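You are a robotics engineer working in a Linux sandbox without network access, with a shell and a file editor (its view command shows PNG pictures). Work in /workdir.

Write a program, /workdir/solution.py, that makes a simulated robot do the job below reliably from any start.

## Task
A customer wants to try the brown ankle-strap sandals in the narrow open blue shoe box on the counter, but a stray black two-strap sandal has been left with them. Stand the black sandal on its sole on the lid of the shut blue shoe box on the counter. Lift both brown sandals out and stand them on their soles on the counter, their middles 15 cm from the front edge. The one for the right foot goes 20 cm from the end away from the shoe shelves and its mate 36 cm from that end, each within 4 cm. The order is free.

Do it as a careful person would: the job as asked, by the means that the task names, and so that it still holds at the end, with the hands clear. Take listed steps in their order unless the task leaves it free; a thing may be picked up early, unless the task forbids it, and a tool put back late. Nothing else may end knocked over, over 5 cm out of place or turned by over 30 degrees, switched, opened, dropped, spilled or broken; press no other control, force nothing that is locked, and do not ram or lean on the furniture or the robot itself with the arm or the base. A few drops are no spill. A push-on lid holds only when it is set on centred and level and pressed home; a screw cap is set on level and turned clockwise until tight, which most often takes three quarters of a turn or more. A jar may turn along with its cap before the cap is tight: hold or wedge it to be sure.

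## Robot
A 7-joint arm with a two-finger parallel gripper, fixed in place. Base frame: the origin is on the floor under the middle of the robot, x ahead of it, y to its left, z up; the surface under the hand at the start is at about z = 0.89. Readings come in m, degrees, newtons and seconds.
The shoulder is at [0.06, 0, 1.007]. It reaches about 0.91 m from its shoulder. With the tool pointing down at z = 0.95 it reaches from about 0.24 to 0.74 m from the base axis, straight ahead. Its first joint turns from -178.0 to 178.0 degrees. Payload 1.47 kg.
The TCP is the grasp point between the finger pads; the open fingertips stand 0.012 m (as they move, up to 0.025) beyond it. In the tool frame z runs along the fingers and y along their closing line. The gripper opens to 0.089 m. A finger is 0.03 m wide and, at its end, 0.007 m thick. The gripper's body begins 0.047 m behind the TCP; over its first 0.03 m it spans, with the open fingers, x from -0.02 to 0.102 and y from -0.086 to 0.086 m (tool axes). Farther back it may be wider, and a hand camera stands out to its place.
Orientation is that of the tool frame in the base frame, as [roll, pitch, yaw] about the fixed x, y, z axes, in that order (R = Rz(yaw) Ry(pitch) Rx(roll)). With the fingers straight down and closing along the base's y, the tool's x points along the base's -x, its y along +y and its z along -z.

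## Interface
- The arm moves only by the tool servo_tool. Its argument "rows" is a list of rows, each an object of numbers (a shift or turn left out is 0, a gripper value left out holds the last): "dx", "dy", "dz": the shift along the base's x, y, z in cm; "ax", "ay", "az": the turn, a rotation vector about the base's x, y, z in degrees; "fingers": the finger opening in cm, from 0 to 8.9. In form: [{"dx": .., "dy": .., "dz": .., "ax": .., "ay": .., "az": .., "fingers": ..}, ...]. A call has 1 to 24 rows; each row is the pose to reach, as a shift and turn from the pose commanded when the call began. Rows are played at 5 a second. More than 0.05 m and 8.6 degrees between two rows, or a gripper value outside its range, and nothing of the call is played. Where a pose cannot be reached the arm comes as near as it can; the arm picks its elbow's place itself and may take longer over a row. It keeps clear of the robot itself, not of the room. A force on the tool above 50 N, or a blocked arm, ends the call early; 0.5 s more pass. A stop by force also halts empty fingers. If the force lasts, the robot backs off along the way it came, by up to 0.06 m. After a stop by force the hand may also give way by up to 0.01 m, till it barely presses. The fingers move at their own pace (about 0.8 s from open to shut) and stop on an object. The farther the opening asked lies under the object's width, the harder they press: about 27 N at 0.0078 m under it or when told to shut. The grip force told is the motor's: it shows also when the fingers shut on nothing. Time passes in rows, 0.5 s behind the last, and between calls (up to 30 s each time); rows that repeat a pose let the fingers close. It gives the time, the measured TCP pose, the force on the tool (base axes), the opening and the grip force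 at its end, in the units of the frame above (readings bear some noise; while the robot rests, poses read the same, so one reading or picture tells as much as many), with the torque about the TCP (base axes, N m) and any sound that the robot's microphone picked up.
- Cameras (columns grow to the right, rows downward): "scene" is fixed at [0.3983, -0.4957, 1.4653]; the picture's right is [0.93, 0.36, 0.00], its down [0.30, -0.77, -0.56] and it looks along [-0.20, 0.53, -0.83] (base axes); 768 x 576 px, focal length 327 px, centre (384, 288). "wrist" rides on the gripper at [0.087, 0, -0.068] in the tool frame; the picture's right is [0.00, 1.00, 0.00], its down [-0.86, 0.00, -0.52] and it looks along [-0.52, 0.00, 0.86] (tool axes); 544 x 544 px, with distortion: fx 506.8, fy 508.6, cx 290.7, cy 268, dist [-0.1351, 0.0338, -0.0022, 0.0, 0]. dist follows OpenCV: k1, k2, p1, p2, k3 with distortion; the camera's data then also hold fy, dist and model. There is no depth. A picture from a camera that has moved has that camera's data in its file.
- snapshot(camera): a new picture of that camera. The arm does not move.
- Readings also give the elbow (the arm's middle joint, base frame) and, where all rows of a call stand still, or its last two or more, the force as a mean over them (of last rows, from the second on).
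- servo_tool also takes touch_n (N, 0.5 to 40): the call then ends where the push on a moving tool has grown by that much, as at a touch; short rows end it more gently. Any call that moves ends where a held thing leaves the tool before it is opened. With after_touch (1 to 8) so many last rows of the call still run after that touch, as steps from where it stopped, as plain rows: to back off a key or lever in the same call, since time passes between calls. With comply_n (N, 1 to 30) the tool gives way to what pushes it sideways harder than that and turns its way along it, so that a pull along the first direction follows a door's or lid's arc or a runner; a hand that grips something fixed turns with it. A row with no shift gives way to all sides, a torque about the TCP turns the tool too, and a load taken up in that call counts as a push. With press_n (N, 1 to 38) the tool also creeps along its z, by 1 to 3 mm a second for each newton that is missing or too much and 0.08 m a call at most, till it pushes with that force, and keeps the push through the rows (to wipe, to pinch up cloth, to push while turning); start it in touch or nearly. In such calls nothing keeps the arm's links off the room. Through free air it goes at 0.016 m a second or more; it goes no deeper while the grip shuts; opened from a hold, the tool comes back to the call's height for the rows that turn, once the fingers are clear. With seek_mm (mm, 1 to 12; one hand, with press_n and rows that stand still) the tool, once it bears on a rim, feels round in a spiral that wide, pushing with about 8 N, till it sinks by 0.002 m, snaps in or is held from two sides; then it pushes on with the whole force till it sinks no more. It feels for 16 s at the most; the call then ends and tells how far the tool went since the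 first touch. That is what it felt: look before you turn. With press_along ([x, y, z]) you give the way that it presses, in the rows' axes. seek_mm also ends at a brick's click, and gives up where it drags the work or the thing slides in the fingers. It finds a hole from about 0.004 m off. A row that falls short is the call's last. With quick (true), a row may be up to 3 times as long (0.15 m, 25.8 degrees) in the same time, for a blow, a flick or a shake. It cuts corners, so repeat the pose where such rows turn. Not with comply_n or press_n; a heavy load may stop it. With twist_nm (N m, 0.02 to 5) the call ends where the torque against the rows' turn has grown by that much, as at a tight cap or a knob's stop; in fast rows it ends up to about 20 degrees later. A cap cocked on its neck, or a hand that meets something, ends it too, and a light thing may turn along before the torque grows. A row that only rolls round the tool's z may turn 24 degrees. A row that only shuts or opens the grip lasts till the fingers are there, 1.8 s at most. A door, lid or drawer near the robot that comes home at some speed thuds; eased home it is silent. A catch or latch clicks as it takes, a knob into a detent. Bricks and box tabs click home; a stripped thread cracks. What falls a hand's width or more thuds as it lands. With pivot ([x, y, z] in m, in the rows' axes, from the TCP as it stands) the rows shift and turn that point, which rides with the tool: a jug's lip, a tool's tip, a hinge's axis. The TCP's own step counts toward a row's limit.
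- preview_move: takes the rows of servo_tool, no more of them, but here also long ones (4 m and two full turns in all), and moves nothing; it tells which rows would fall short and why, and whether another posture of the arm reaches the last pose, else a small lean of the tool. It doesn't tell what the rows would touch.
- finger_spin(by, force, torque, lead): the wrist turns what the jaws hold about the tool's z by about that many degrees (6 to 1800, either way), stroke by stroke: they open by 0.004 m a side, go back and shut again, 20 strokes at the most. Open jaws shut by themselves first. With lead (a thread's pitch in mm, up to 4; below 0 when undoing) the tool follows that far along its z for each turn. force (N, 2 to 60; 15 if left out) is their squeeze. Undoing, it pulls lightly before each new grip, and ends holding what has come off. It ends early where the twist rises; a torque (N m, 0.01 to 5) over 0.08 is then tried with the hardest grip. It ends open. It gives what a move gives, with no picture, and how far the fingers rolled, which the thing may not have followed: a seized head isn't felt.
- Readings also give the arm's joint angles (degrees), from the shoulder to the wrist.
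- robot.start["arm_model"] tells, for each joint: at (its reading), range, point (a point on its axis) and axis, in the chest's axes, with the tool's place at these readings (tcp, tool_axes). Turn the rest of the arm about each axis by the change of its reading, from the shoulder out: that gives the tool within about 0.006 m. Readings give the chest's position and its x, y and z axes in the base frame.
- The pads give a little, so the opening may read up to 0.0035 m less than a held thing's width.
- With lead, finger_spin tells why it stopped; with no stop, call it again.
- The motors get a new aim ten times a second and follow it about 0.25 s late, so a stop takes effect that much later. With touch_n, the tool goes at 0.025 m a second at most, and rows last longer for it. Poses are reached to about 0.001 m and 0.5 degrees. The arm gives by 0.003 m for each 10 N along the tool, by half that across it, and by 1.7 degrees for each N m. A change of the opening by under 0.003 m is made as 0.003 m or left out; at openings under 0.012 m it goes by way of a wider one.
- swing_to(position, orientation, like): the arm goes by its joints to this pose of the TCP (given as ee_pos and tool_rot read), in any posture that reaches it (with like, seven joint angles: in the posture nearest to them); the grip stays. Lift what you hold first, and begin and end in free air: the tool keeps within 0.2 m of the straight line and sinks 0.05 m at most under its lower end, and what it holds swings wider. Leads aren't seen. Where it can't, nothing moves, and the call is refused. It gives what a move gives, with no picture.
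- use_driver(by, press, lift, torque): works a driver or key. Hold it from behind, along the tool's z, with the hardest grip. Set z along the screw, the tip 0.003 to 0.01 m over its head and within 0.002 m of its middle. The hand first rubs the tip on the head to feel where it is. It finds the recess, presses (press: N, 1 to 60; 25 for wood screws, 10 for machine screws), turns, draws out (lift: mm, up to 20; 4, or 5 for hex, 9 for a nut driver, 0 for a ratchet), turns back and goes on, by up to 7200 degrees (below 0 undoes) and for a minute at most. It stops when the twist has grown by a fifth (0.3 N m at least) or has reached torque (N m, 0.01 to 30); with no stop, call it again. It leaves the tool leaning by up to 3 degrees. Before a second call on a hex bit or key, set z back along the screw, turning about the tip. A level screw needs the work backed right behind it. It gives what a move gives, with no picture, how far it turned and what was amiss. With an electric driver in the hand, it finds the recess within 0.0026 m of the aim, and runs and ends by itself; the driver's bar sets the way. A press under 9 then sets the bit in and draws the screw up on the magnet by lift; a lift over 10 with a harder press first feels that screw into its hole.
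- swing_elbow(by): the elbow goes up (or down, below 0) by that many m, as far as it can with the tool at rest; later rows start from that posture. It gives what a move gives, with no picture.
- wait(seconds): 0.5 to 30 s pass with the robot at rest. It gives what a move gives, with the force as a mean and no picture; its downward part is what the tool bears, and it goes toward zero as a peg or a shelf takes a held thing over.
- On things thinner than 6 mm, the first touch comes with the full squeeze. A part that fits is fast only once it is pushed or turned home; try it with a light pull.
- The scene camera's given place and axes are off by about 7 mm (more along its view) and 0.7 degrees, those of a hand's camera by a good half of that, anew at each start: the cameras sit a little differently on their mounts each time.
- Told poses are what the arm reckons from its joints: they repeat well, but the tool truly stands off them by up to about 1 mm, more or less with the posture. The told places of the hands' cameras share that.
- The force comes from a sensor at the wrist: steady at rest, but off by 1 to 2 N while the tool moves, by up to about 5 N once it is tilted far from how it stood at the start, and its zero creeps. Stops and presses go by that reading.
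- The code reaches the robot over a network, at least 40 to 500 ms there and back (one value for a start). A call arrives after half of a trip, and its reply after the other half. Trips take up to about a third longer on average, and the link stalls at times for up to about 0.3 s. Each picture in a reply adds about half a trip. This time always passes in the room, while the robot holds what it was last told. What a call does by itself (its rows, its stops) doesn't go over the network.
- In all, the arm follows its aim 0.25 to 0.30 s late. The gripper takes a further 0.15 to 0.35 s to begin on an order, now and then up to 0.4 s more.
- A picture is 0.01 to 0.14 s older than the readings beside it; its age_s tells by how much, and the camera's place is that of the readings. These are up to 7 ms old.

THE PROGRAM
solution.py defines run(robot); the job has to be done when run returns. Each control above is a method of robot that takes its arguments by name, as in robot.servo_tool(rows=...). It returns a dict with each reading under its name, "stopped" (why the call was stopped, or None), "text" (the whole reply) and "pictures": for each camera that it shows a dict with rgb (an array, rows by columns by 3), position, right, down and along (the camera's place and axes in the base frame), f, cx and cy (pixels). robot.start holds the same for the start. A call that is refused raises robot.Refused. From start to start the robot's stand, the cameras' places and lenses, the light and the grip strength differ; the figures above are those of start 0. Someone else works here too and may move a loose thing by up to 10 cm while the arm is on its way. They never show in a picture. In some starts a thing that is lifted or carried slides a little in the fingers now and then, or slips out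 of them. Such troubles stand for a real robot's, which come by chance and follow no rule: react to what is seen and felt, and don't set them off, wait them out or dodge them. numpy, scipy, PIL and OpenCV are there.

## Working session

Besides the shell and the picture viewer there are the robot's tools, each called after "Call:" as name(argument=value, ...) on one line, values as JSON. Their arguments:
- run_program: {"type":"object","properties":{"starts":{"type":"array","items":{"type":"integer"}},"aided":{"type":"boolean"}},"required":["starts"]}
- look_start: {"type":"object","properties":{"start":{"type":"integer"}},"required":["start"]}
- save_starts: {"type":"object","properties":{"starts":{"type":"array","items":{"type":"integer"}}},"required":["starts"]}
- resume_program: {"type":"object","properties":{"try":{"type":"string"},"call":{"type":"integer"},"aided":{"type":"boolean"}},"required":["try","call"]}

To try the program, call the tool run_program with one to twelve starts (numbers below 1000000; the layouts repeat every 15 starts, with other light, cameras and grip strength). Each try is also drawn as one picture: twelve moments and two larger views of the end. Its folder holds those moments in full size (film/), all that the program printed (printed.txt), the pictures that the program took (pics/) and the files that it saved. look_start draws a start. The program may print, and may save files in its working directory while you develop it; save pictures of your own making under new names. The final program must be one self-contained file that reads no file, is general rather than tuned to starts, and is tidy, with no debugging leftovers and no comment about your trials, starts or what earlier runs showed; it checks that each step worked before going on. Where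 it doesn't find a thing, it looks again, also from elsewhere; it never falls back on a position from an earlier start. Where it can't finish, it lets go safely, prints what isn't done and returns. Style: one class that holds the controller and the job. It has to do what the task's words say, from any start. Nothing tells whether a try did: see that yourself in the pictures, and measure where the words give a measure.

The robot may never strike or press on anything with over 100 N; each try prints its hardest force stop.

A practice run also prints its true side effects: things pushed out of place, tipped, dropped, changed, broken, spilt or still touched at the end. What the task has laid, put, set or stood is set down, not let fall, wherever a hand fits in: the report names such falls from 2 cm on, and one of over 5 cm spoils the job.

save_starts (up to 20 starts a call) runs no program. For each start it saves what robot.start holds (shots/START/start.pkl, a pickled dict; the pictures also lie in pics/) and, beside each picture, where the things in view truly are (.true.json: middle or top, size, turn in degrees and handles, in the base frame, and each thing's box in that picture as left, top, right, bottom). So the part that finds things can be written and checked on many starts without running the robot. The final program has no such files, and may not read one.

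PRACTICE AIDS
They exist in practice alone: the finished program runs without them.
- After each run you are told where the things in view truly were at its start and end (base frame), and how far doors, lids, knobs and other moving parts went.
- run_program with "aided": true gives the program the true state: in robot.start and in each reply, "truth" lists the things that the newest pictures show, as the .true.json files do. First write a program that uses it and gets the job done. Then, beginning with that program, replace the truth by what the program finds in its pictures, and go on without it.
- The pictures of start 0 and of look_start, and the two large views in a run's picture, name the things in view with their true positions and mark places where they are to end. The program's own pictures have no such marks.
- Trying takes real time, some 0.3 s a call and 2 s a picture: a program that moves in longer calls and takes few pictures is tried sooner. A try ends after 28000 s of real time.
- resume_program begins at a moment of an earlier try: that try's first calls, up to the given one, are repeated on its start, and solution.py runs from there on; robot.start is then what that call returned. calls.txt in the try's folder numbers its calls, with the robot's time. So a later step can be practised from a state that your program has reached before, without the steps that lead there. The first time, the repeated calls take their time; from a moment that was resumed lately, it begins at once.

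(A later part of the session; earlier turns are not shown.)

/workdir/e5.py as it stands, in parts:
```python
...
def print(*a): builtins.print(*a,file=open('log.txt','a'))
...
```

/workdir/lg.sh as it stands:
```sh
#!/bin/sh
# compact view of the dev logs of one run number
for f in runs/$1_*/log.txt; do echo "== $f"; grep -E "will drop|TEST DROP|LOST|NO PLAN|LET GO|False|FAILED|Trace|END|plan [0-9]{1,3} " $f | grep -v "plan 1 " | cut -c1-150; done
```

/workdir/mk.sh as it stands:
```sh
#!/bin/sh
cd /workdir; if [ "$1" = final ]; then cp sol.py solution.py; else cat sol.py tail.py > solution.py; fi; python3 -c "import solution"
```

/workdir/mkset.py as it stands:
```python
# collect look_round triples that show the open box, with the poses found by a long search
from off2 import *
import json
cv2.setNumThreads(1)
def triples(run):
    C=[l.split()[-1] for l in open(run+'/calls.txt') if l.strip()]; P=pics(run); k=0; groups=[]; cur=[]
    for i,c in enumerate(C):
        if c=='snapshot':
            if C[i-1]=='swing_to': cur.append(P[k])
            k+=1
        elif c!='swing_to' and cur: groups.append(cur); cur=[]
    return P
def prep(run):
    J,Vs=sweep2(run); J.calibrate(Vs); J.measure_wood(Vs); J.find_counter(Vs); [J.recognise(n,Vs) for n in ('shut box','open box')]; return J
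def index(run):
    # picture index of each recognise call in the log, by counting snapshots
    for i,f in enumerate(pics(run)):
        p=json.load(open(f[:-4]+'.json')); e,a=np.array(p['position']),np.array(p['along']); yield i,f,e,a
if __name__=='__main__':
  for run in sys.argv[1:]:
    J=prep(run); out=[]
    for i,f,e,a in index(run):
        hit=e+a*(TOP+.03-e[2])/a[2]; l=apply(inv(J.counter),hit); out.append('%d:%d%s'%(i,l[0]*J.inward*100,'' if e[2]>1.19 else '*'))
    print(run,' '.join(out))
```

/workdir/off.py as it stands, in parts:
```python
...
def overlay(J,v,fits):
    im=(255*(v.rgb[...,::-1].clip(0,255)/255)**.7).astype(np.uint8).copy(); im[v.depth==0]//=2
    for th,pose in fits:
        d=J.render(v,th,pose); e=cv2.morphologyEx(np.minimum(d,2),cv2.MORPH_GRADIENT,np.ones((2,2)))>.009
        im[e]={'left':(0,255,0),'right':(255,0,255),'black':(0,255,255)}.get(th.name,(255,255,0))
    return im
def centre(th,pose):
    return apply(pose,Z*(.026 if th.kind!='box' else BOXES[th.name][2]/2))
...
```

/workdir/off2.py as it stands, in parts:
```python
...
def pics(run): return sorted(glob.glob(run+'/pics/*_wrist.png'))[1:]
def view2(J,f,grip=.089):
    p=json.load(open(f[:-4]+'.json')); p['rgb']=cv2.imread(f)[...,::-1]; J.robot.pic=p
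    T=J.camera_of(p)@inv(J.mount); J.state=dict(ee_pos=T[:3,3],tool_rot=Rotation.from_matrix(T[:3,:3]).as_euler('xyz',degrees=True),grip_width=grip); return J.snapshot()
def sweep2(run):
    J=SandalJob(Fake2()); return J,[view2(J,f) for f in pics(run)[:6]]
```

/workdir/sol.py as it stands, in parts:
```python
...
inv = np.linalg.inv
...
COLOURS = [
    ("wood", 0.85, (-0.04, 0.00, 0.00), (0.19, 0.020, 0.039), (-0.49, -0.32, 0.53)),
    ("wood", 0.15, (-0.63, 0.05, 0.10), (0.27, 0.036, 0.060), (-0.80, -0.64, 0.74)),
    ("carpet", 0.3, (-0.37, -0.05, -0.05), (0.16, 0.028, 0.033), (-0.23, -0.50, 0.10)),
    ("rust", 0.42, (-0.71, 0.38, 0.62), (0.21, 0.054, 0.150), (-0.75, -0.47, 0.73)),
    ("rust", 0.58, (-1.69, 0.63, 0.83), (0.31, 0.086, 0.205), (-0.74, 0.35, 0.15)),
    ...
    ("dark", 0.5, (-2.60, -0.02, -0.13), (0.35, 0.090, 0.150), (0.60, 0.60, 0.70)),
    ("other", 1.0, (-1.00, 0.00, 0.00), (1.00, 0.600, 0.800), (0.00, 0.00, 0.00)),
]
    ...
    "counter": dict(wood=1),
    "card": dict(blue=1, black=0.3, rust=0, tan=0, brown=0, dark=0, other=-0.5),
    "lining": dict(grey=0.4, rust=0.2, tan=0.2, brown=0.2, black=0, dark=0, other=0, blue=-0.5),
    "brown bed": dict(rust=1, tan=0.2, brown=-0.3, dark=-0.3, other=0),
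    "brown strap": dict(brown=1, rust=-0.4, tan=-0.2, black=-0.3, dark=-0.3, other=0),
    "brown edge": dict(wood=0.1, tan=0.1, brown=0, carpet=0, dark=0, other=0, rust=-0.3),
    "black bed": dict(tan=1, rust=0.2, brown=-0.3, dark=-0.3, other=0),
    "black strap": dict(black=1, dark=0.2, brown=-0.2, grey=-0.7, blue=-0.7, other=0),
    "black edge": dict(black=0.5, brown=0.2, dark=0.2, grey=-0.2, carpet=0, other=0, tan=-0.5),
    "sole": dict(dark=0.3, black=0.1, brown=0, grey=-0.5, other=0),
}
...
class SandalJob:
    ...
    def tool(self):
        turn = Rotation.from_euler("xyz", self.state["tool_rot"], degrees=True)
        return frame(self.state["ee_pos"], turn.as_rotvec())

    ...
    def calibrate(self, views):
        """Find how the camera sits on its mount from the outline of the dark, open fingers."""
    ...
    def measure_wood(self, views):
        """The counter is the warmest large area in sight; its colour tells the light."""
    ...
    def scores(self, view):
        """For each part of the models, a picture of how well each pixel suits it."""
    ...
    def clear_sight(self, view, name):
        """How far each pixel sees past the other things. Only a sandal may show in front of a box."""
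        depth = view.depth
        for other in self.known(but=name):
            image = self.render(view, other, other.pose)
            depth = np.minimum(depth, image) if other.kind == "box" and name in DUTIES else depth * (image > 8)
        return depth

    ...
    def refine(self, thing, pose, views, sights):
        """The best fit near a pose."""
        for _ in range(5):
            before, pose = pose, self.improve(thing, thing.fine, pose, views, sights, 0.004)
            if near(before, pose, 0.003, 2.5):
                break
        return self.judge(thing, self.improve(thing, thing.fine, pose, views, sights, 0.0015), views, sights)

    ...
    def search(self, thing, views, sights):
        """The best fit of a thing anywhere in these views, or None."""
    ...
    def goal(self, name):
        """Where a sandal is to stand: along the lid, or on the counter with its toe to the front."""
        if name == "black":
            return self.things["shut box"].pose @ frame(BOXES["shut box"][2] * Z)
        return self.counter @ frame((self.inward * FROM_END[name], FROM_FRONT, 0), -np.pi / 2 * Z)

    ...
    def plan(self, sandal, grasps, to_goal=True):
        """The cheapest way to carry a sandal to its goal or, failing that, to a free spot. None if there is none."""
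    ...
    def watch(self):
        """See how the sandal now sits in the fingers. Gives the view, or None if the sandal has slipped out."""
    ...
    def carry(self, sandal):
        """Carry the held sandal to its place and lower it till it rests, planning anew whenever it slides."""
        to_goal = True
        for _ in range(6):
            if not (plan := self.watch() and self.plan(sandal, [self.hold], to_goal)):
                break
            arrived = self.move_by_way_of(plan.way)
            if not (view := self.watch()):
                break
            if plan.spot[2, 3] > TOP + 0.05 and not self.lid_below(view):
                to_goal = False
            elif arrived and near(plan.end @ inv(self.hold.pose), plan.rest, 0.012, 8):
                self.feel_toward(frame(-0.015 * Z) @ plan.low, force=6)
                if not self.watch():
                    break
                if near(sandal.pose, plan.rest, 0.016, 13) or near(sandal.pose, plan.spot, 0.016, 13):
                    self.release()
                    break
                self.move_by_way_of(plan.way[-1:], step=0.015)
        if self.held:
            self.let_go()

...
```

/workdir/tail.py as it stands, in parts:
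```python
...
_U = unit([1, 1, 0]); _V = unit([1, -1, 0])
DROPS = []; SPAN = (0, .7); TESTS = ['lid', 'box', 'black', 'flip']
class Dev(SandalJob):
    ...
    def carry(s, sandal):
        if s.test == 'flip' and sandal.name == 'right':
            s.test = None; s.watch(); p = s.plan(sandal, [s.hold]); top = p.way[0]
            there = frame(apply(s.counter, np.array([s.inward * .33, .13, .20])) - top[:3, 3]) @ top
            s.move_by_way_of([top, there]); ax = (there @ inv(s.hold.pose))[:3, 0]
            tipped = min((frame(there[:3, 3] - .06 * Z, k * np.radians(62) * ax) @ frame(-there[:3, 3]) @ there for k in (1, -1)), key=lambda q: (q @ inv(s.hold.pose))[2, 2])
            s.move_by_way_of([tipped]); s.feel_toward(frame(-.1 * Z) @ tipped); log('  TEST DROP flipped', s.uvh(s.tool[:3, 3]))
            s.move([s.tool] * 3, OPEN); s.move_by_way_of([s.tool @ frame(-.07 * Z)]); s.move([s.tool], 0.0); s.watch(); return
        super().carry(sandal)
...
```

View /workdir/runs/018_start24/d15_recright.jpg

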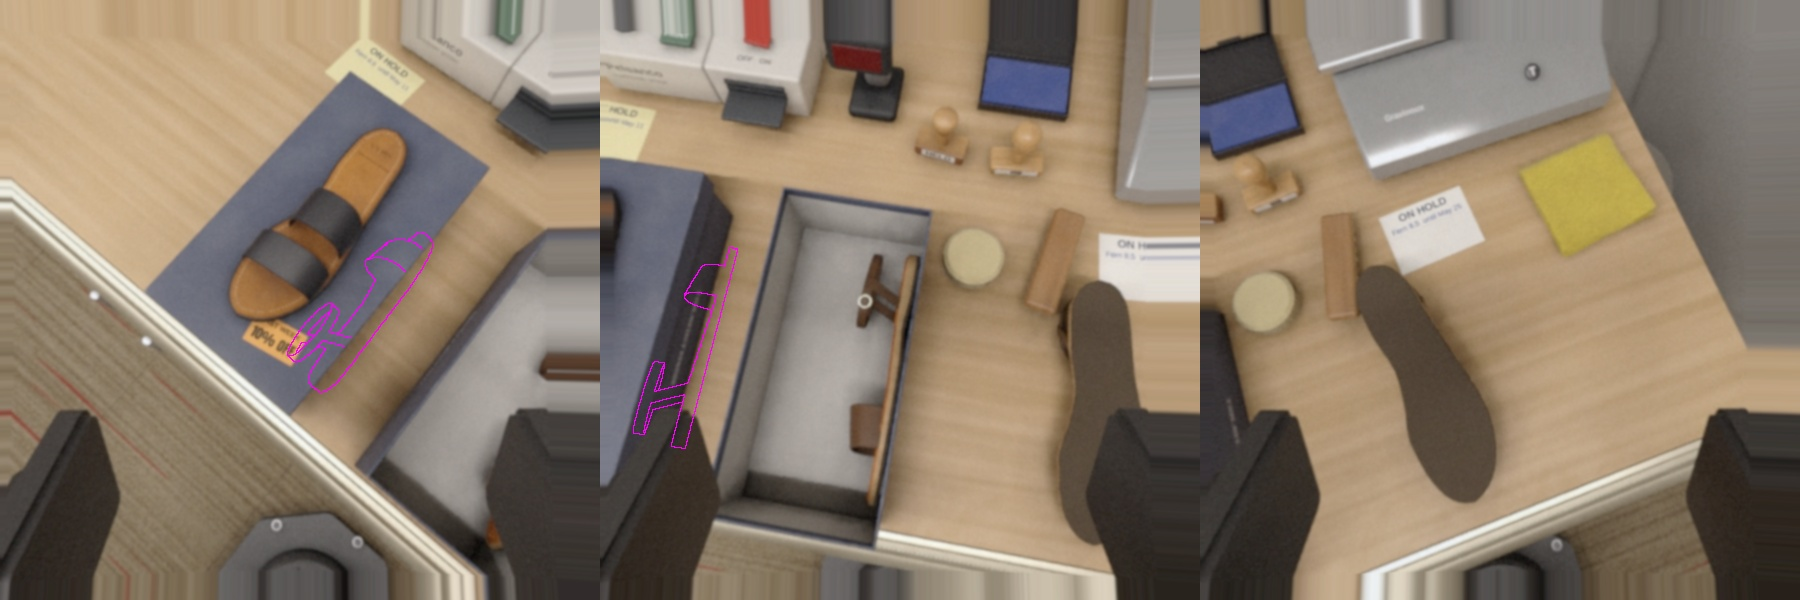

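View /workdir/runs/018_start24/d13_recright.jpg

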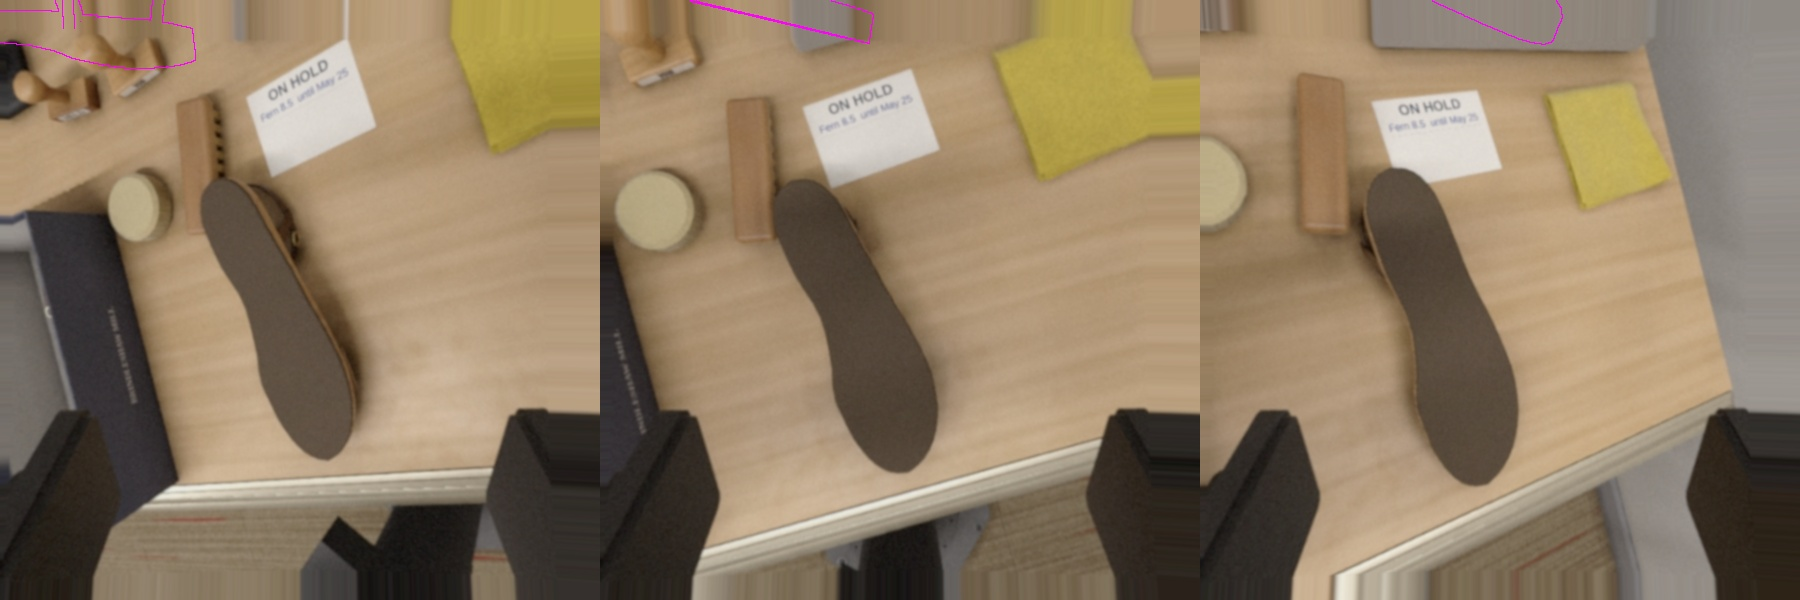

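```bash
cd /workdir; cat off.py; echo -----; cat off2.py; echo ----; cat cases.py; ./lg.sh 018 | head -80
```

```text
import sys,time,glob,pickle
import numpy as np, cv2
import sol
from sol import *
from mont import mont
np.set_printoptions(precision=4, suppress=True, linewidth=160)
L=lambda p:pickle.load(open(p,'rb'))
RUNS=sorted(glob.glob('runs/006_*')+glob.glob('runs/007_*'),key=lambda s:int(s.split('start')[1]))
U=unit([1,1,0]); V=unit([1,-1,0])
class Fake:
    def __init__(s,run): s.run=run; s.start=L(f"shots/{run.split('start')[1]}/start.pkl")
    def snapshot(s,camera): return {'pictures':{'wrist':s.pic}}
def view(J,n):
    p=L(f'{J.robot.run}/{n}.pkl'); J.robot.pic=p; J.state=dict(ee_pos=p['ee_pos'],tool_rot=p['tool_rot'],grip_width=p['grip']); v=J.snapshot(); v.truth=p['truth']; return v
def origin(run):
    t=[t for t in L(f'{run}/k0.pkl')['truth'] if 'harbour' in t['name']][0]; O=np.array(t['centre'])-.61*U-.19*V; O[2]=.89; return O
def setup(run):
    J=SandalJob(Fake(run)); S=[view(J,f's{i}') for i in range(4)]; J.calibrate(S); J.measure_wood(S); return J,S
def overlay(J,v,fits):
    im=(255*(v.rgb[...,::-1].clip(0,255)/255)**.7).astype(np.uint8).copy(); im[v.depth==0]//=2
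    for th,pose in fits:
        d=J.render(v,th,pose); e=cv2.morphologyEx(np.minimum(d,2),cv2.MORPH_GRADIENT,np.ones((2,2)))>.009
        im[e]={'left':(0,255,0),'right':(255,0,255),'black':(0,255,255)}.get(th.name,(255,255,0))
    return im
def centre(th,pose):
    return apply(pose,Z*(.026 if th.kind!='box' else BOXES[th.name][2]/2))
def err(J,fit,truth):
    th=fit.thing; key={'open box':'harbour','shut box':'lid','black':'black two'}.get(th.name,'walnut ankle')
    c=centre(th,fit.pose); T=[t for t in truth if key in t['name'] and 'centre' in t]
    if not T: return np.full(5,np.nan)
    t=min(T,key=lambda t:np.linalg.norm(c-t['centre'])); d=(c-t['centre'])*1e3
    yaw=np.degrees(np.arctan2(fit.pose[1,0],fit.pose[0,0]))-t['yaw']; m=90 if th.kind=='box' else 360
    return np.array([d@U,d@V,d[2],(yaw+m/2)%m-m/2,np.degrees(np.arccos(min(1,fit.pose[2,2])))-t.get('tilt',0)])
-----
# offline access to the pictures of sol.py runs
from off import *
import json,re
class Fake2:
    def __init__(s): s.start=L('shots/0/start.pkl')
    def snapshot(s,camera): return {'pictures':{'wrist':s.pic}}
def pics(run): return sorted(glob.glob(run+'/pics/*_wrist.png'))[1:]
def view2(J,f,grip=.089):
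    p=json.load(open(f[:-4]+'.json')); p['rgb']=cv2.imread(f)[...,::-1]; J.robot.pic=p
    T=J.camera_of(p)@inv(J.mount); J.state=dict(ee_pos=T[:3,3],tool_rot=Rotation.from_matrix(T[:3,:3]).as_euler('xyz',degrees=True),grip_width=grip); return J.snapshot()
def sweep2(run):
    J=SandalJob(Fake2()); return J,[view2(J,f) for f in pics(run)[:6]]
----
from mkset import *
def cases():
    for c in L('v/cases.pkl'):
        J=SandalJob(Fake2()); J.wood,J.counter,J.inward=c['wood'],c['counter'],c['inward']
        for k,p in c['poses'].items(): J.things[k].pose=p
        for v in c['views']: v.rgb=v.rgb.astype(np.float32); v.depth=v.depth.astype(np.float32)
        yield J,c['views'],J.things[c['name']],c['ref'],c['run'][5:]
== runs/018_start23/log.txt
will drop/test box
  plan 34 cost 0.01 w60 z [-1.7  0.  -9.8] x [-9.8  0.   1.7] rest [844.8 191.9 128.6] y135 t0  h [145, 143, 141] 0.9s
  plan 14 cost 0.30 w33 z [ 0.9  9.5 -3.1] x [0.3 3.1 9.5] rest [195.5 150.   32.7] y135 t10  h [201, 207, 119, 91, 71] 0.2s
  there False q -0.24 0.85 ratio -0.35 [49.5  1.7]
  plan 14 cost 0.31 w33 z [ 0.9  9.7 -2.1] x [0.2 2.1 9.8] rest [193.3 150.   35.7] y135 t15  h [202, 202, 123, 98, 81] 0.1s
  plan 13 cost 0.31 w33 z [ 0.9 -9.7 -2.1] x [ 0.2 -2.1  9.8] rest [371.  150.   40.9] y135 t25  h [201, 182, 111] 0.2s
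END t 210.1 real 307 cpu 47 pics 51
== runs/018_start24/log.txt
will drop/test flip
  plan 49 cost 0.00 w60 z [  0.   0. -10.] x [-10.   0.   0.] rest [849.  190.6 126. ] y-45 t0  h [144, 143, 142] 0.6s
  plan 14 cost 0.31 w33 z [ 0.9  9.7 -2.1] x [0.2 2.1 9.8] rest [193.3 150.   35.7] y135 t15  h [202, 203, 123, 96, 81] 0.4s
  TEST DROP flipped [329.8 129.8  78.2]
  LOST 0.0
  rec right False 3 q0.38 s0 None 2.0s
  rec right False 4 q0.41 s0 None 2.3s
  rec right False 3 q0.39 s0 None 2.0s
  rec right False 3 q0.23 s1 None 1.7s
  plan 14 cost 0.31 w33 z [ 0.9 -9.7 -2.1] x [ 0.2 -2.1  9.8] rest [366.7 150.   35.7] y135 t15  h [202, 180, 106] 0.1s
  LET GO
  rec right False 3 q0.50 s1 None 1.5s
  plan 91 cost 0.01 w33 z [ 0.2 -2.1 -9.8] x [-0.9  9.7 -2.1] rest [360. 150.  26.] y135 t0  h [89] 1.8s
  LET GO
  rec right False 3 q0.05 s1 None 1.6s
  plan 100 cost 0.00 w33 z [ 0.2 -2.1 -9.8] x [-0.9  9.7 -2.1] rest [360. 150.  26.] y135 t0  h [99] 2.1s
  LET GO
  rec right False 3 q0.08 s1 None 1.4s
  plan 96 cost 0.03 w33 z [ 0.1 -1.  -9.9] x [-0.9  9.9 -1. ] rest [360. 150.  26.] y135 t0  h [91] 2.0s
  LET GO
  rec right False 3 q0.64 s46 None 3.2s
  plan 99 cost 0.02 w33 z [ 0.1 -1.  -9.9] x [-0.9  9.9 -1. ] rest [360. 150.  26.] y135 t0  h [90] 2.0s
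  there False q -0.67 0.66 ratio -2.21 [45.9 31.8]
  SWING FAILED [ 312.1 -267.9 1164.7] [-43.7 -47.1   9.8 139.7 -30.2  55.9  21.4]
  SWING FAILED [ 269.5 -227.1 1139.5] [-44.1 -74.   10.6 162.1 -28.6  44.   18. ]
  rec right False 3 q0.22 s3 None 1.4s
  plan 48 cost 0.00 w33 z [ 0.4 -5.  -8.7] x [-0.8  8.6 -5. ] rest [360. 150.  26.] y135 t0  h [101, 92] 0.7s
  LET GO
  rec right False 3 q0.12 s1 None 1.7s
  rec right False 3 q0.11 s1 None 1.7s
  rec right False 4 q0.37 s0 None 2.3s
  rec right False 3 q0.11 s1 None 1.6s
  rec right False 3 q0.61 s38 None 3.2s
  rec right False 4 q0.16 s0 None 2.1s
  rec right False 3 q0.11 s1 None 1.7s
  rec right False 3 q0.12 s2 None 1.8s
  rec right False 4 q0.26 s0 None 2.0s
  rec right False 3 q0.14 s1 None 1.7s
END t 581.6 real 1037 cpu 132 pics 189
== runs/018_start25/log.txt
will drop/test black
  plan 50 cost 0.00 w60 z [  0.   0. -10.] x [-10.   0.   0.] rest [844.5 191.5 126. ] y-45 t0  h [144, 143, 142] 0.4s
  there False q 0.24 0.72 ratio 0.31 [26.2  2.6]
  SWING FAILED [ 417.6 -168.2 1224. ] [-25.1 -51.4   1.8 143.  -11.4  32.6   4.3]
  SWING FAILED [ 376.8 -154.4 1188.8] [-26.6 -68.5   0.5 163.8 -10.5  16.2   1.9]
  SWING FAILED [ 350.5 -147.3 1156.6] [-14.7 -81.6 -22.4 173.1 -68.2  14.7  38. ]
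  plan 49 cost 0.00 w60 z [  0.   0. -10.] x [10. -0.  0.] rest [844.5 191.5 126. ] y-45 t0  h [145, 144, 142] 0.5s
  plan 14 cost 0.31 w33 z [ 0.9  9.7 -2.1] x [0.2 2.1 9.8] rest [193.3 150.   35.7] y135 t15  h [202, 202, 124, 101, 81] 0.4s
  plan 14 cost 0.31 w33 z [ 0.9 -9.7 -2.1] x [ 0.2 -2.1  9.8] rest [371.  150.   40.9] y135 t25  h [202, 183, 112] 0.1s
END t 209.7 real 291 cpu 47 pics 54
== runs/018_start26/log.txt
will drop/test box
  plan 36 cost 0.02 w60 z [-1.7  0.  -9.8] x [-9.8  0.   1.7] rest [846.  195.8 128.6] y135 t0  h [144, 144, 142] 0.4s
  plan 14 cost 0.41 w33 z [ 0.9  9.5 -3.1] x [0.3 3.1 9.5] rest [195.5 150.   32.7] y136 t10  h [201, 207, 118, 86] 0.1s
  there False q -0.73 0.35 ratio -14.54 [73.3 35.8]
  plan 14 cost 0.31 w33 z [ 0.9  9.7 -2.1] x [0.2 2.1 9.8] rest [193.3 150.   35.7] y136 t15  h [202, 202, 131, 97, 81] 0.1s
  plan 13 cost 0.55 w33 z [ 0.9 -9.5 -3.1] x [ 0.3 -3.1  9.5] rest [368.9 150.   38.5] y136 t20  h [202, 183, 110] 0.1s
END t 205.8 real 302 cpu 45 pics 51
== runs/018_start27/log.txt
will drop/test box
  plan 49 cost 0.00 w60 z [  0.   0. -10.] x [-10.   0.   0.] rest [846.5 195.  126. ] y-45 t0  h [145, 145, 143] 0.4s
  plan 14 cost 0.31 w33 z [ 0.9  9.7 -2.1] x [0.2 2.1 9.8] rest [193.3 150.   35.7] y136 t15  h [201, 206, 120, 93, 75] 0.1s
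  there False q -0.51 0.79 ratio -0.81 [57.9  5. ]
  plan 12 cost 0.72 w33 z [ 0.9  9.5 -3.1] x [0.3 3.1 9.5] rest [195.5 150.   32.7] y136 t10  h [209, 214, 131, 95, 73] 0.1s
  plan 14 cost 0.12 w33 z [ 0.9 -9.5 -3.1] x [ 0.3 -3.1  9.5] rest [368.9 150.   38.5] y136 t20  h [204, 183, 110] 0.3s
END t 208.0 real 298 cpu 45 pics 51
== runs/018_start28/log.txt
will drop/test box
  plan 29 cost 0.02 w60 z [-1.7  0.  -9.8] x [-9.8  0.   1.7] rest [847.3 193.1 128.6] y135 t0  h [145, 144, 142] 0.4s
  plan 14 cost 0.48 w33 z [ 0.9  9.5 -3.1] x [0.3 3.1 9.5] rest [195.5 150.   32.7] y135 t10  h [201, 206, 125, 86] 0.1s
  there False q -0.72 0.47 ratio -1.82 [46.8 18.6]
```

```bash
cd /workdir; export OMP_NUM_THREADS=1 OPENBLAS_NUM_THREADS=1; cat mkset.py | head -30; cat bench_search.py; cat mkcases.py; grep -h "will drop/test" runs/018_*/log.txt; cat > t.py <<'E'
from mkset import *
run='runs/018_start24'
J,S=sweep2(run); J.calibrate(S); J.measure_wood(S); print(J.wood)
P=pics(run); print(len(P))
for i in range(26,40):
    v=view2(J,P[i]); cv2.imwrite(f'v/f{i}.jpg',v.rgb[...,::-1])
    print(i,P[i],v.tool[:3,3])
E
python3 t.py
```

```text
# collect look_round triples that show the open box, with the poses found by a long search
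from off2 import *
import json
cv2.setNumThreads(1)
def triples(run):
    C=[l.split()[-1] for l in open(run+'/calls.txt') if l.strip()]; P=pics(run); k=0; groups=[]; cur=[]
    for i,c in enumerate(C):
        if c=='snapshot':
            if C[i-1]=='swing_to': cur.append(P[k])
            k+=1
        elif c!='swing_to' and cur: groups.append(cur); cur=[]
    return P
def prep(run):
    J,Vs=sweep2(run); J.calibrate(Vs); J.measure_wood(Vs); J.find_counter(Vs); [J.recognise(n,Vs) for n in ('shut box','open box')]; return J
def index(run):
    # picture index of each recognise call in the log, by counting snapshots
    for i,f in enumerate(pics(run)):
        p=json.load(open(f[:-4]+'.json')); e,a=np.array(p['position']),np.array(p['along']); yield i,f,e,a
if __name__=='__main__':
  for run in sys.argv[1:]:
    J=prep(run); out=[]
    for i,f,e,a in index(run):
        hit=e+a*(TOP+.03-e[2])/a[2]; l=apply(inv(J.counter),hit); out.append('%d:%d%s'%(i,l[0]*J.inward*100,'' if e[2]>1.19 else '*'))
    print(run,' '.join(out))
from cases import *
part=int(sys.argv[1]); N=int(sys.argv[2])
for i,(J,W,th,ref,run) in enumerate(cases()):
    if i%2!=part: continue
    S=[J.clear_sight(v,th.name) for v in W]; r=J.refine(th,ref,W,S); out=''; t=time.time()
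    if i==4: ref=r.pose
    for k in range(N):
        J.random=np.random.default_rng(k); f=J.search(th,W,S)
        out+='.' if near(f.pose,r.pose,.012,12) and f.good else 'q' if near(f.pose,r.pose,.012,12) else 'X' if f.good else 'n'
    print(i,run,th.name,'ref q%.2f s%.0f'%(r.quality,r.score/1e3),out,'%.1fs'%((time.time()-t)/N),flush=True)
from mkset import *
# run, picture indices, target, other sandal in view (found first), black on the lid
CASES=[('016_start17',(47,48,49),'right',None),('016_start17',(26,27,28),'right','left'),('016_start14',(37,38,39),'left',None),('016_start14',(53,54,55),'left',None),
 ('016_start14',(40,41,42,43),'left',None),('016_start15',(22,23,24),'left','right'),('016_start15',(22,23,24),'right',None),('016_start15',(28,29,30),'right','left'),('015_start8',(26,27,28),'right','left'),('015_start8',(44,45,46),'left',None),
 ('016_start14',(20,21,22),'right',None),('016_start17',(20,21,22),'right',None)]
out=[]
for run,idx,name,other in CASES:
    run='runs/'+run; J=prep(run); P=pics(run); W=[view2(J,P[i]) for i in idx]; J.things['black'].pose=J.goal('black')
    J.recognise('open box',W)
    def best(n):
        th=J.things[n]; S=[J.clear_sight(v,n) for v in W]; B=J.things['open box'].pose
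        F=[J.search(th,W,S) for _ in range(3)]
        F+=[J.refine(th,J.improve(th,th.coarse,B@frame((0,y,.04),h*Z)@frame(turn=r*np.pi/2*X),W,S,.012),W,S) for y in (-.05,0,.05) for h in (0,np.pi) for r in (1,-1)]
        return max(F,key=lambda f:f.score)
    if other: J.things[other].pose=best(other).pose
    f=best(name); l=apply(inv(J.counter),f.pose[:3,3]); print(run,idx,name,'q%.2f s%.0f'%(f.quality,f.score/1e3),l,np.degrees(np.arccos(f.pose[2,2])).round(),flush=True)
    for v in W: v.scores=None; v.rgb=v.rgb.astype(np.float16); v.depth=v.depth.astype(np.float16)
    out.append(dict(run=run,views=W,name=name,ref=f.pose,poses={k:t.pose for k,t in J.things.items()},wood=J.wood,counter=J.counter,inward=J.inward))
pickle.dump(out,open('v/cases.pkl','wb'))
will drop/test box
will drop/test flip
will drop/test black
will drop/test box
will drop/test box
will drop/test box
will drop/test lid
[167.3815 134.4032  96.1977]
189
26 runs/018_start24/pics/084_wrist.png [ 0.1645 -0.5167  1.1931]
27 runs/018_start24/pics/087_wrist.png [ 0.2464 -0.4337  1.2154]
28 runs/018_start24/pics/089_wrist.png [ 0.3249 -0.353   1.1845]
29 runs/018_start24/pics/091_wrist.png [0.4485 0.079  1.3032]
30 runs/018_start24/pics/094_wrist.png [ 0.4281 -0.1549  1.3032]
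31 runs/018_start24/pics/096_wrist.png [ 0.2927 -0.3483  1.3034]
32 runs/018_start24/pics/098_wrist.png [ 0.0785 -0.4483  1.3037]
33 runs/018_start24/pics/101_wrist.png [ 0.4533 -0.0404  1.3034]
34 runs/018_start24/pics/103_wrist.png [ 0.3738 -0.2598  1.3032]
35 runs/018_start24/pics/105_wrist.png [ 0.1933 -0.413   1.3028]
36 runs/018_start24/pics/108_wrist.png [ 0.3137 -0.3522  1.1766]
37 runs/018_start24/pics/110_wrist.png [ 0.3923 -0.2739  1.2069]
38 runs/018_start24/pics/112_wrist.png [ 0.4752 -0.192   1.1826]
39 runs/018_start24/pics/116_wrist.png [ 0.4351 -0.2343  1.0633][ WARN:0@0.450] global loadsave.cpp:1063 imwrite_ Unsupported depth image for selected encoder is fallbacked to CV_8U.
```

```bash
cd /workdir; export OMP_NUM_THREADS=1 OPENBLAS_NUM_THREADS=1; cat > t.py <<'E'
from mkset import *
run='runs/018_start24'
J=prep(run); P=pics(run)
th=J.things['right']; 
W=[view2(J,P[i]) for i in (26,27,28)]
v=W[1]
def chances(J,px):
    tones=J.tones(px).reshape(-1,3).T; ch=[]
    for _,share,mean,spread,(a,b,c) in COLOURS:
        cov=np.array([[1,a,b],[a,1,c],[b,c,1]])*np.outer(spread,spread); w=inv(np.linalg.cholesky(cov))
        off=np.square(w@(tones-np.array(mean)[:,None])).sum(0); ch.append(share*np.linalg.det(w)/(1+off/5)**4)
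    ch=np.array(ch); ch/=ch.sum(0); return {f'{c[0]}{i}':round(float(x),2) for i,(c,x) in enumerate(zip(COLOURS,ch.mean(1))) if x>.02}
for i,boxes in ((26,[(220,240,200,230),(270,330,350,420)]),(27,[(190,220,195,230),(260,320,350,420)]),(28,[(180,220,190,230),(240,300,350,420)]),(35,[(230,270,400,460),(180,200,280,310)])):
    v=view2(J,P[i])
    for x0,x1,y0,y1 in boxes:
        px=v.rgb[y0:y1,x0:x1].reshape(-1,3); t=J.tones(px); print(i,t.mean(0),t.std(0),chances(J,px))
E
python3 t.py
```

```text
26 [-0.9829  0.0084 -0.0686] [0.0196 0.013  0.0179] {'wood0': 0.07, 'wood1': 0.02, 'carpet2': 0.14, 'brown7': 0.45, 'brown8': 0.04, 'blue11': 0.08, 'grey13': 0.08, 'other15': 0.11}
26 [-0.9115 -0.0012 -0.0713] [0.1228 0.0152 0.0179] {'wood0': 0.09, 'wood1': 0.02, 'carpet2': 0.21, 'brown7': 0.38, 'brown8': 0.03, 'blue11': 0.06, 'grey13': 0.1, 'other15': 0.1}
27 [-1.2761  0.0311 -0.0409] [0.0499 0.0177 0.0203] {'wood0': 0.04, 'carpet2': 0.04, 'brown7': 0.24, 'brown8': 0.16, 'blue11': 0.14, 'grey13': 0.1, 'dark14': 0.03, 'other15': 0.21}
27 [-1.1782  0.0181 -0.0409] [0.0471 0.016  0.0227] {'wood0': 0.07, 'wood1': 0.02, 'carpet2': 0.08, 'brown7': 0.25, 'brown8': 0.1, 'blue11': 0.11, 'grey13': 0.11, 'other15': 0.22}
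28 [-1.0288  0.0131 -0.053 ] [0.0638 0.014  0.0192] {'wood0': 0.09, 'wood1': 0.03, 'carpet2': 0.15, 'brown7': 0.37, 'brown8': 0.06, 'blue11': 0.08, 'grey13': 0.07, 'other15': 0.14}
28 [-1.0154  0.0089 -0.0531] [0.0401 0.0152 0.0217] {'wood0': 0.09, 'wood1': 0.03, 'carpet2': 0.18, 'brown7': 0.35, 'brown8': 0.05, 'blue11': 0.07, 'grey13': 0.08, 'other15': 0.14}
35 [-1.0966  0.0082 -0.0482] [0.0262 0.0167 0.0227] {'wood0': 0.08, 'wood1': 0.03, 'carpet2': 0.14, 'brown7': 0.26, 'brown8': 0.07, 'blue11': 0.1, 'grey13': 0.12, 'other15': 0.19}
35 [-1.0603  0.014  -0.0513] [0.0346 0.0138 0.0192] {'wood0': 0.09, 'wood1': 0.03, 'carpet2': 0.13, 'brown7': 0.35, 'brown8': 0.06, 'blue11': 0.09, 'grey13': 0.08, 'other15': 0.15}
```

```bash
cd /workdir; export OMP_NUM_THREADS=1 OPENBLAS_NUM_THREADS=1; python3 - <<'E'
s=open('sol.py').read()
s=s.replace('''    ("other", 1.0, (-1.00''','''    ("rubber", 0.2, (-1.15, 0.01, -0.055), (0.25, 0.018, 0.024), (-0.40, -0.40, 0.30)),
    ("other", 1.0, (-1.00''')
s=s.replace('''"card": dict(blue=1, black=0.3, rust=0, tan=0, brown=0, dark=0, other=-0.5),''','''"card": dict(blue=1, black=0.3, rust=0, tan=0, brown=0, dark=0, rubber=0, other=-0.5),''')
s=s.replace('''black=0, dark=0, other=0, blue=-0.5),''','''black=0, dark=0, rubber=0.2, other=0, blue=-0.5),''')
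s=s.replace('''"brown strap": dict(brown=1, rust=-0.4, tan=-0.2, black=-0.3, dark=-0.3, other=0),''','''"brown strap": dict(brown=1, rust=-0.4, tan=-0.2, black=-0.3, dark=-0.3, rubber=-0.2, other=0),''')
s=s.replace('''carpet=0, dark=0, other=0, rust=-0.3),''','''carpet=0, dark=0, rubber=0, other=0, rust=-0.3),''')
s=s.replace('''brown=-0.2, grey=-0.7, blue=-0.7, other=0),''','''brown=-0.2, rubber=-0.3, grey=-0.7, blue=-0.7, other=0),''')
s=s.replace('''grey=-0.2, carpet=0, other=0, tan=-0.5),''','''grey=-0.2, carpet=0, rubber=0, other=0, tan=-0.5),''')
s=s.replace('''"sole": dict(dark=0.3, black=0.1, brown=0, grey=-0.5, other=0),''','''"sole": dict(rubber=0.4, dark=0.3, black=0.1, brown=0, grey=-0.5, other=0),''')
open('sol.py','w').write(s)
E
cat > t.py <<'E'
from mkset import *
run='runs/018_start24'
J=prep(run); P=pics(run); J.things['black'].pose=J.goal('black')
ims=[]
for idx in ((26,27,28),(29,30,31,32),(33,34,35)):
    W=[view2(J,P[i]) for i in idx]
    for k in range(2):
        th=J.things['right']; th.pose=None
        S=[J.clear_sight(v,'right') for v in W]; f=J.search(th,W,S); m=J.refine(J.things['left'],f.pose,W,S)
        print(idx,'q%.2f s%.0f'%(f.quality,f.score/1e3),'mirror q%.2f s%.0f'%(m.quality,m.score/1e3),centre(th,f.pose),np.degrees(np.arccos(f.pose[2,2])).round())
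    ims.append(np.hstack([overlay(J,v,[(th,f.pose)]) for v in W[-3:]]))
    ims.append(np.hstack([cv2.cvtColor(((J.scores(v)[-1]/.4+1).clip(0,2)*127).astype(np.uint8),cv2.COLOR_GRAY2BGR) for v in W[-3:]]))
cv2.imwrite('v/a.jpg',cv2.resize(np.vstack(ims),None,fx=.5,fy=.5))
E
python3 t.py
```

```text
(26, 27, 28) q0.82 s23 mirror q0.61 s17 [ 0.286  -0.4375  0.9097] 173.0
(26, 27, 28) q0.82 s23 mirror q0.61 s17 [ 0.2859 -0.4375  0.9097] 173.0
(29, 30, 31, 32) q0.81 s9 mirror q0.62 s7 [ 0.2862 -0.4384  0.9072] 173.0
(29, 30, 31, 32) q0.81 s9 mirror q0.62 s7 [ 0.2862 -0.4383  0.9071] 173.0
(33, 34, 35) q0.80 s9 mirror q0.58 s6 [ 0.2859 -0.4372  0.9054] 172.0
(33, 34, 35) q0.80 s9 mirror q0.58 s6 [ 0.2859 -0.4372  0.9054] 172.0
```

View /workdir/v/a.jpg

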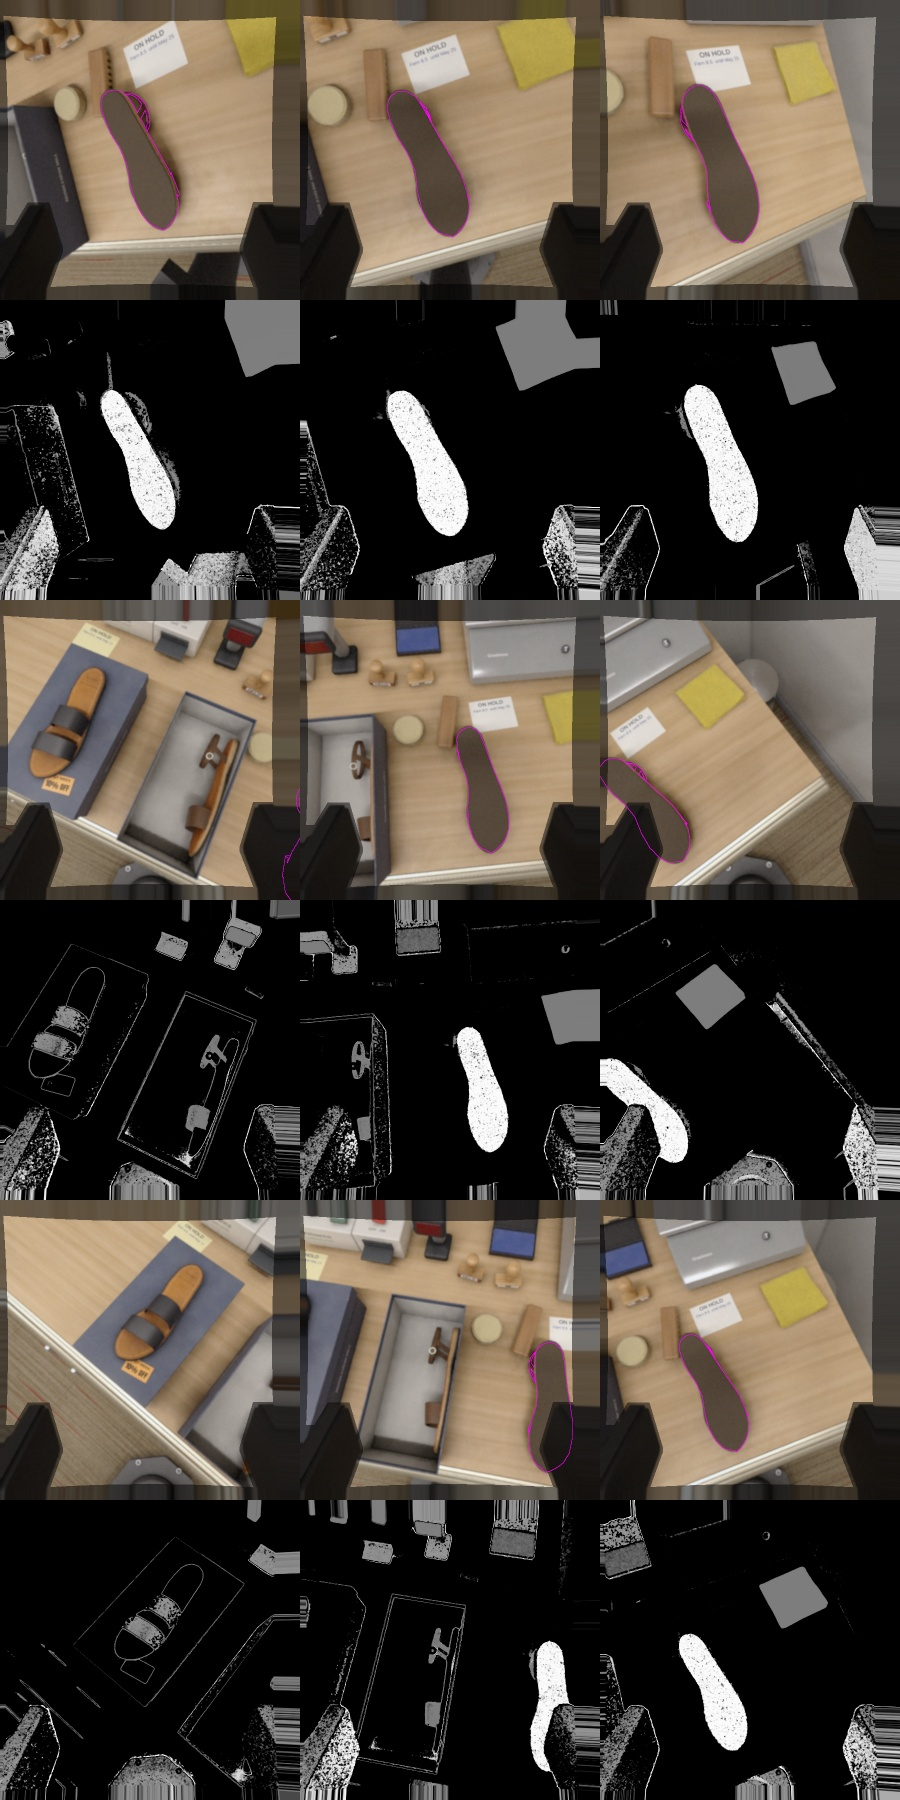

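```bash
cd /workdir; export OMP_NUM_THREADS=1 OPENBLAS_NUM_THREADS=1; python3 - <<'E'
s=open('sol.py').read()
s=s.replace('''        for _ in range(6):
            if not (plan := self.watch() and self.plan(sandal, [self.hold], to_goal)):''','''        for attempt in range(7):
            if not (plan := self.watch() and self.plan(sandal, [self.hold], to_goal and attempt < 5)):''')
open('sol.py','w').write(s)
E
cat bench_box.py; (python3 bench_search.py 0 10 > v/b0.txt & python3 bench_search.py 1 10 > v/b1.txt; wait); cat v/b0.txt v/b1.txt
```

```text
from off2 import *
cv2.setNumThreads(1)
runs=sorted(glob.glob('runs/01[0-2]_*')); part=int(sys.argv[1]); N=int(sys.argv[2])
for run in runs[part::2]:
    J,Vs=sweep2(run); J.calibrate(Vs); J.measure_wood(Vs)
    if not J.find_counter(Vs): print(run,'no counter'); continue
    out=[]; t=time.time()
    S=J.search
    def search(*a):
        J.last=S(*a); return J.last
    J.search=search
    for k in range(N):
        J.random=np.random.default_rng(k)
        for n in BOXES: J.things[n].pose=None
        r=''
        for n,u in (('shut box',.85),('open box',.61)):
            ok=J.recognise(n,Vs); l=apply(inv(J.counter),J.last.pose[:3,3]); e=np.hypot(l[0]*J.inward-u,l[1]-.19)
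            r+=('.' if ok and e<.02 else 'X' if ok else 'n')
        out.append(r+'%.2f/%.0f'%(J.last.quality,J.last.score/1e3))
    print(run[5:],*out,'%.1fs'%((time.time()-t)/N),flush=True)
0 016_start17 right ref q0.61 s15 ......X... 2.1s
2 016_start14 left ref q0.62 s16 .......... 2.0s
4 016_start14 left ref q0.66 s16 .......... 2.3s
6 016_start15 right ref q0.69 s23 .......... 2.6s
8 015_start8 right ref q0.63 s13 .........n 2.4s
10 016_start14 right ref q0.69 s26 .......... 2.6s
1 016_start17 right ref q0.60 s15 .......... 1.9s
3 016_start14 left ref q0.62 s16 .......... 2.0s
5 016_start15 left ref q0.73 s25 .......... 2.3s
7 016_start15 right ref q0.62 s13 .......... 2.4s
9 015_start8 left ref q0.59 s14 .......... 2.3s
11 016_start17 right ref q0.72 s27 .......... 2.4s
```

```bash
cd /workdir; export OMP_NUM_THREADS=1 OPENBLAS_NUM_THREADS=1; (python3 bench_box.py 0 3 > v/b0.txt & python3 bench_box.py 1 3 > v/b1.txt; wait); cat v/b0.txt v/b1.txt
python3 - <<'E'
s=open('tail.py').read()
s=s.replace("TESTS = ['lid', 'box', 'black', 'flip']","TESTS = ['flip', 'flipL']")
s=s.replace("if s.test == 'flip' and sandal.name == 'right':","if (s.test, sandal.name) in (('flip', 'right'), ('flipL', 'left')):")
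s=s.replace("s.inward * .33, .13, .20","s.inward * (.33 if sandal.name == 'right' else .40), .13, .20")
open('tail.py','w').write(s)
E
./mk.sh dev
```

```text
010_start17 ..0.43/19 ..0.43/19 ..0.43/19 3.3s
010_start19 ..0.41/20 ..0.41/20 ..0.41/20 3.7s
010_start21 ..0.42/21 ..0.42/21 ..0.42/21 3.8s
011_start17 ..0.43/19 ..0.43/19 ..0.43/19 3.8s
011_start24 ..0.41/20 ..0.41/20 ..0.41/20 4.0s
011_start26 ..0.43/18 ..0.43/18 ..0.43/18 3.6s
012_start28 ..0.41/18 ..0.41/18 ..0.41/18 3.3s
012_start30 ..0.39/19 ..0.39/19 ..0.39/19 3.1s
012_start32 ..0.44/19 ..0.44/19 ..0.44/19 3.0s
010_start18 ..0.42/21 ..0.42/21 ..0.42/21 3.4s
010_start20 ..0.44/18 ..0.44/18 ..0.44/18 3.3s
010_start22 ..0.41/20 ..0.41/20 ..0.41/20 3.4s
011_start23 ..0.42/18 ..0.42/18 ..0.42/18 3.4s
011_start25 ..0.41/20 ..0.41/20 ..0.41/20 3.4s
011_start27 ..0.41/20 ..0.41/20 ..0.41/20 3.4s
012_start29 ..0.44/19 ..0.44/19 ..0.44/19 3.3s
012_start31 ..0.42/20 ..0.42/20 ..0.42/20 3.4s
012_start33 ..0.40/19 ..0.40/19 ..0.39/19 3.2s
```

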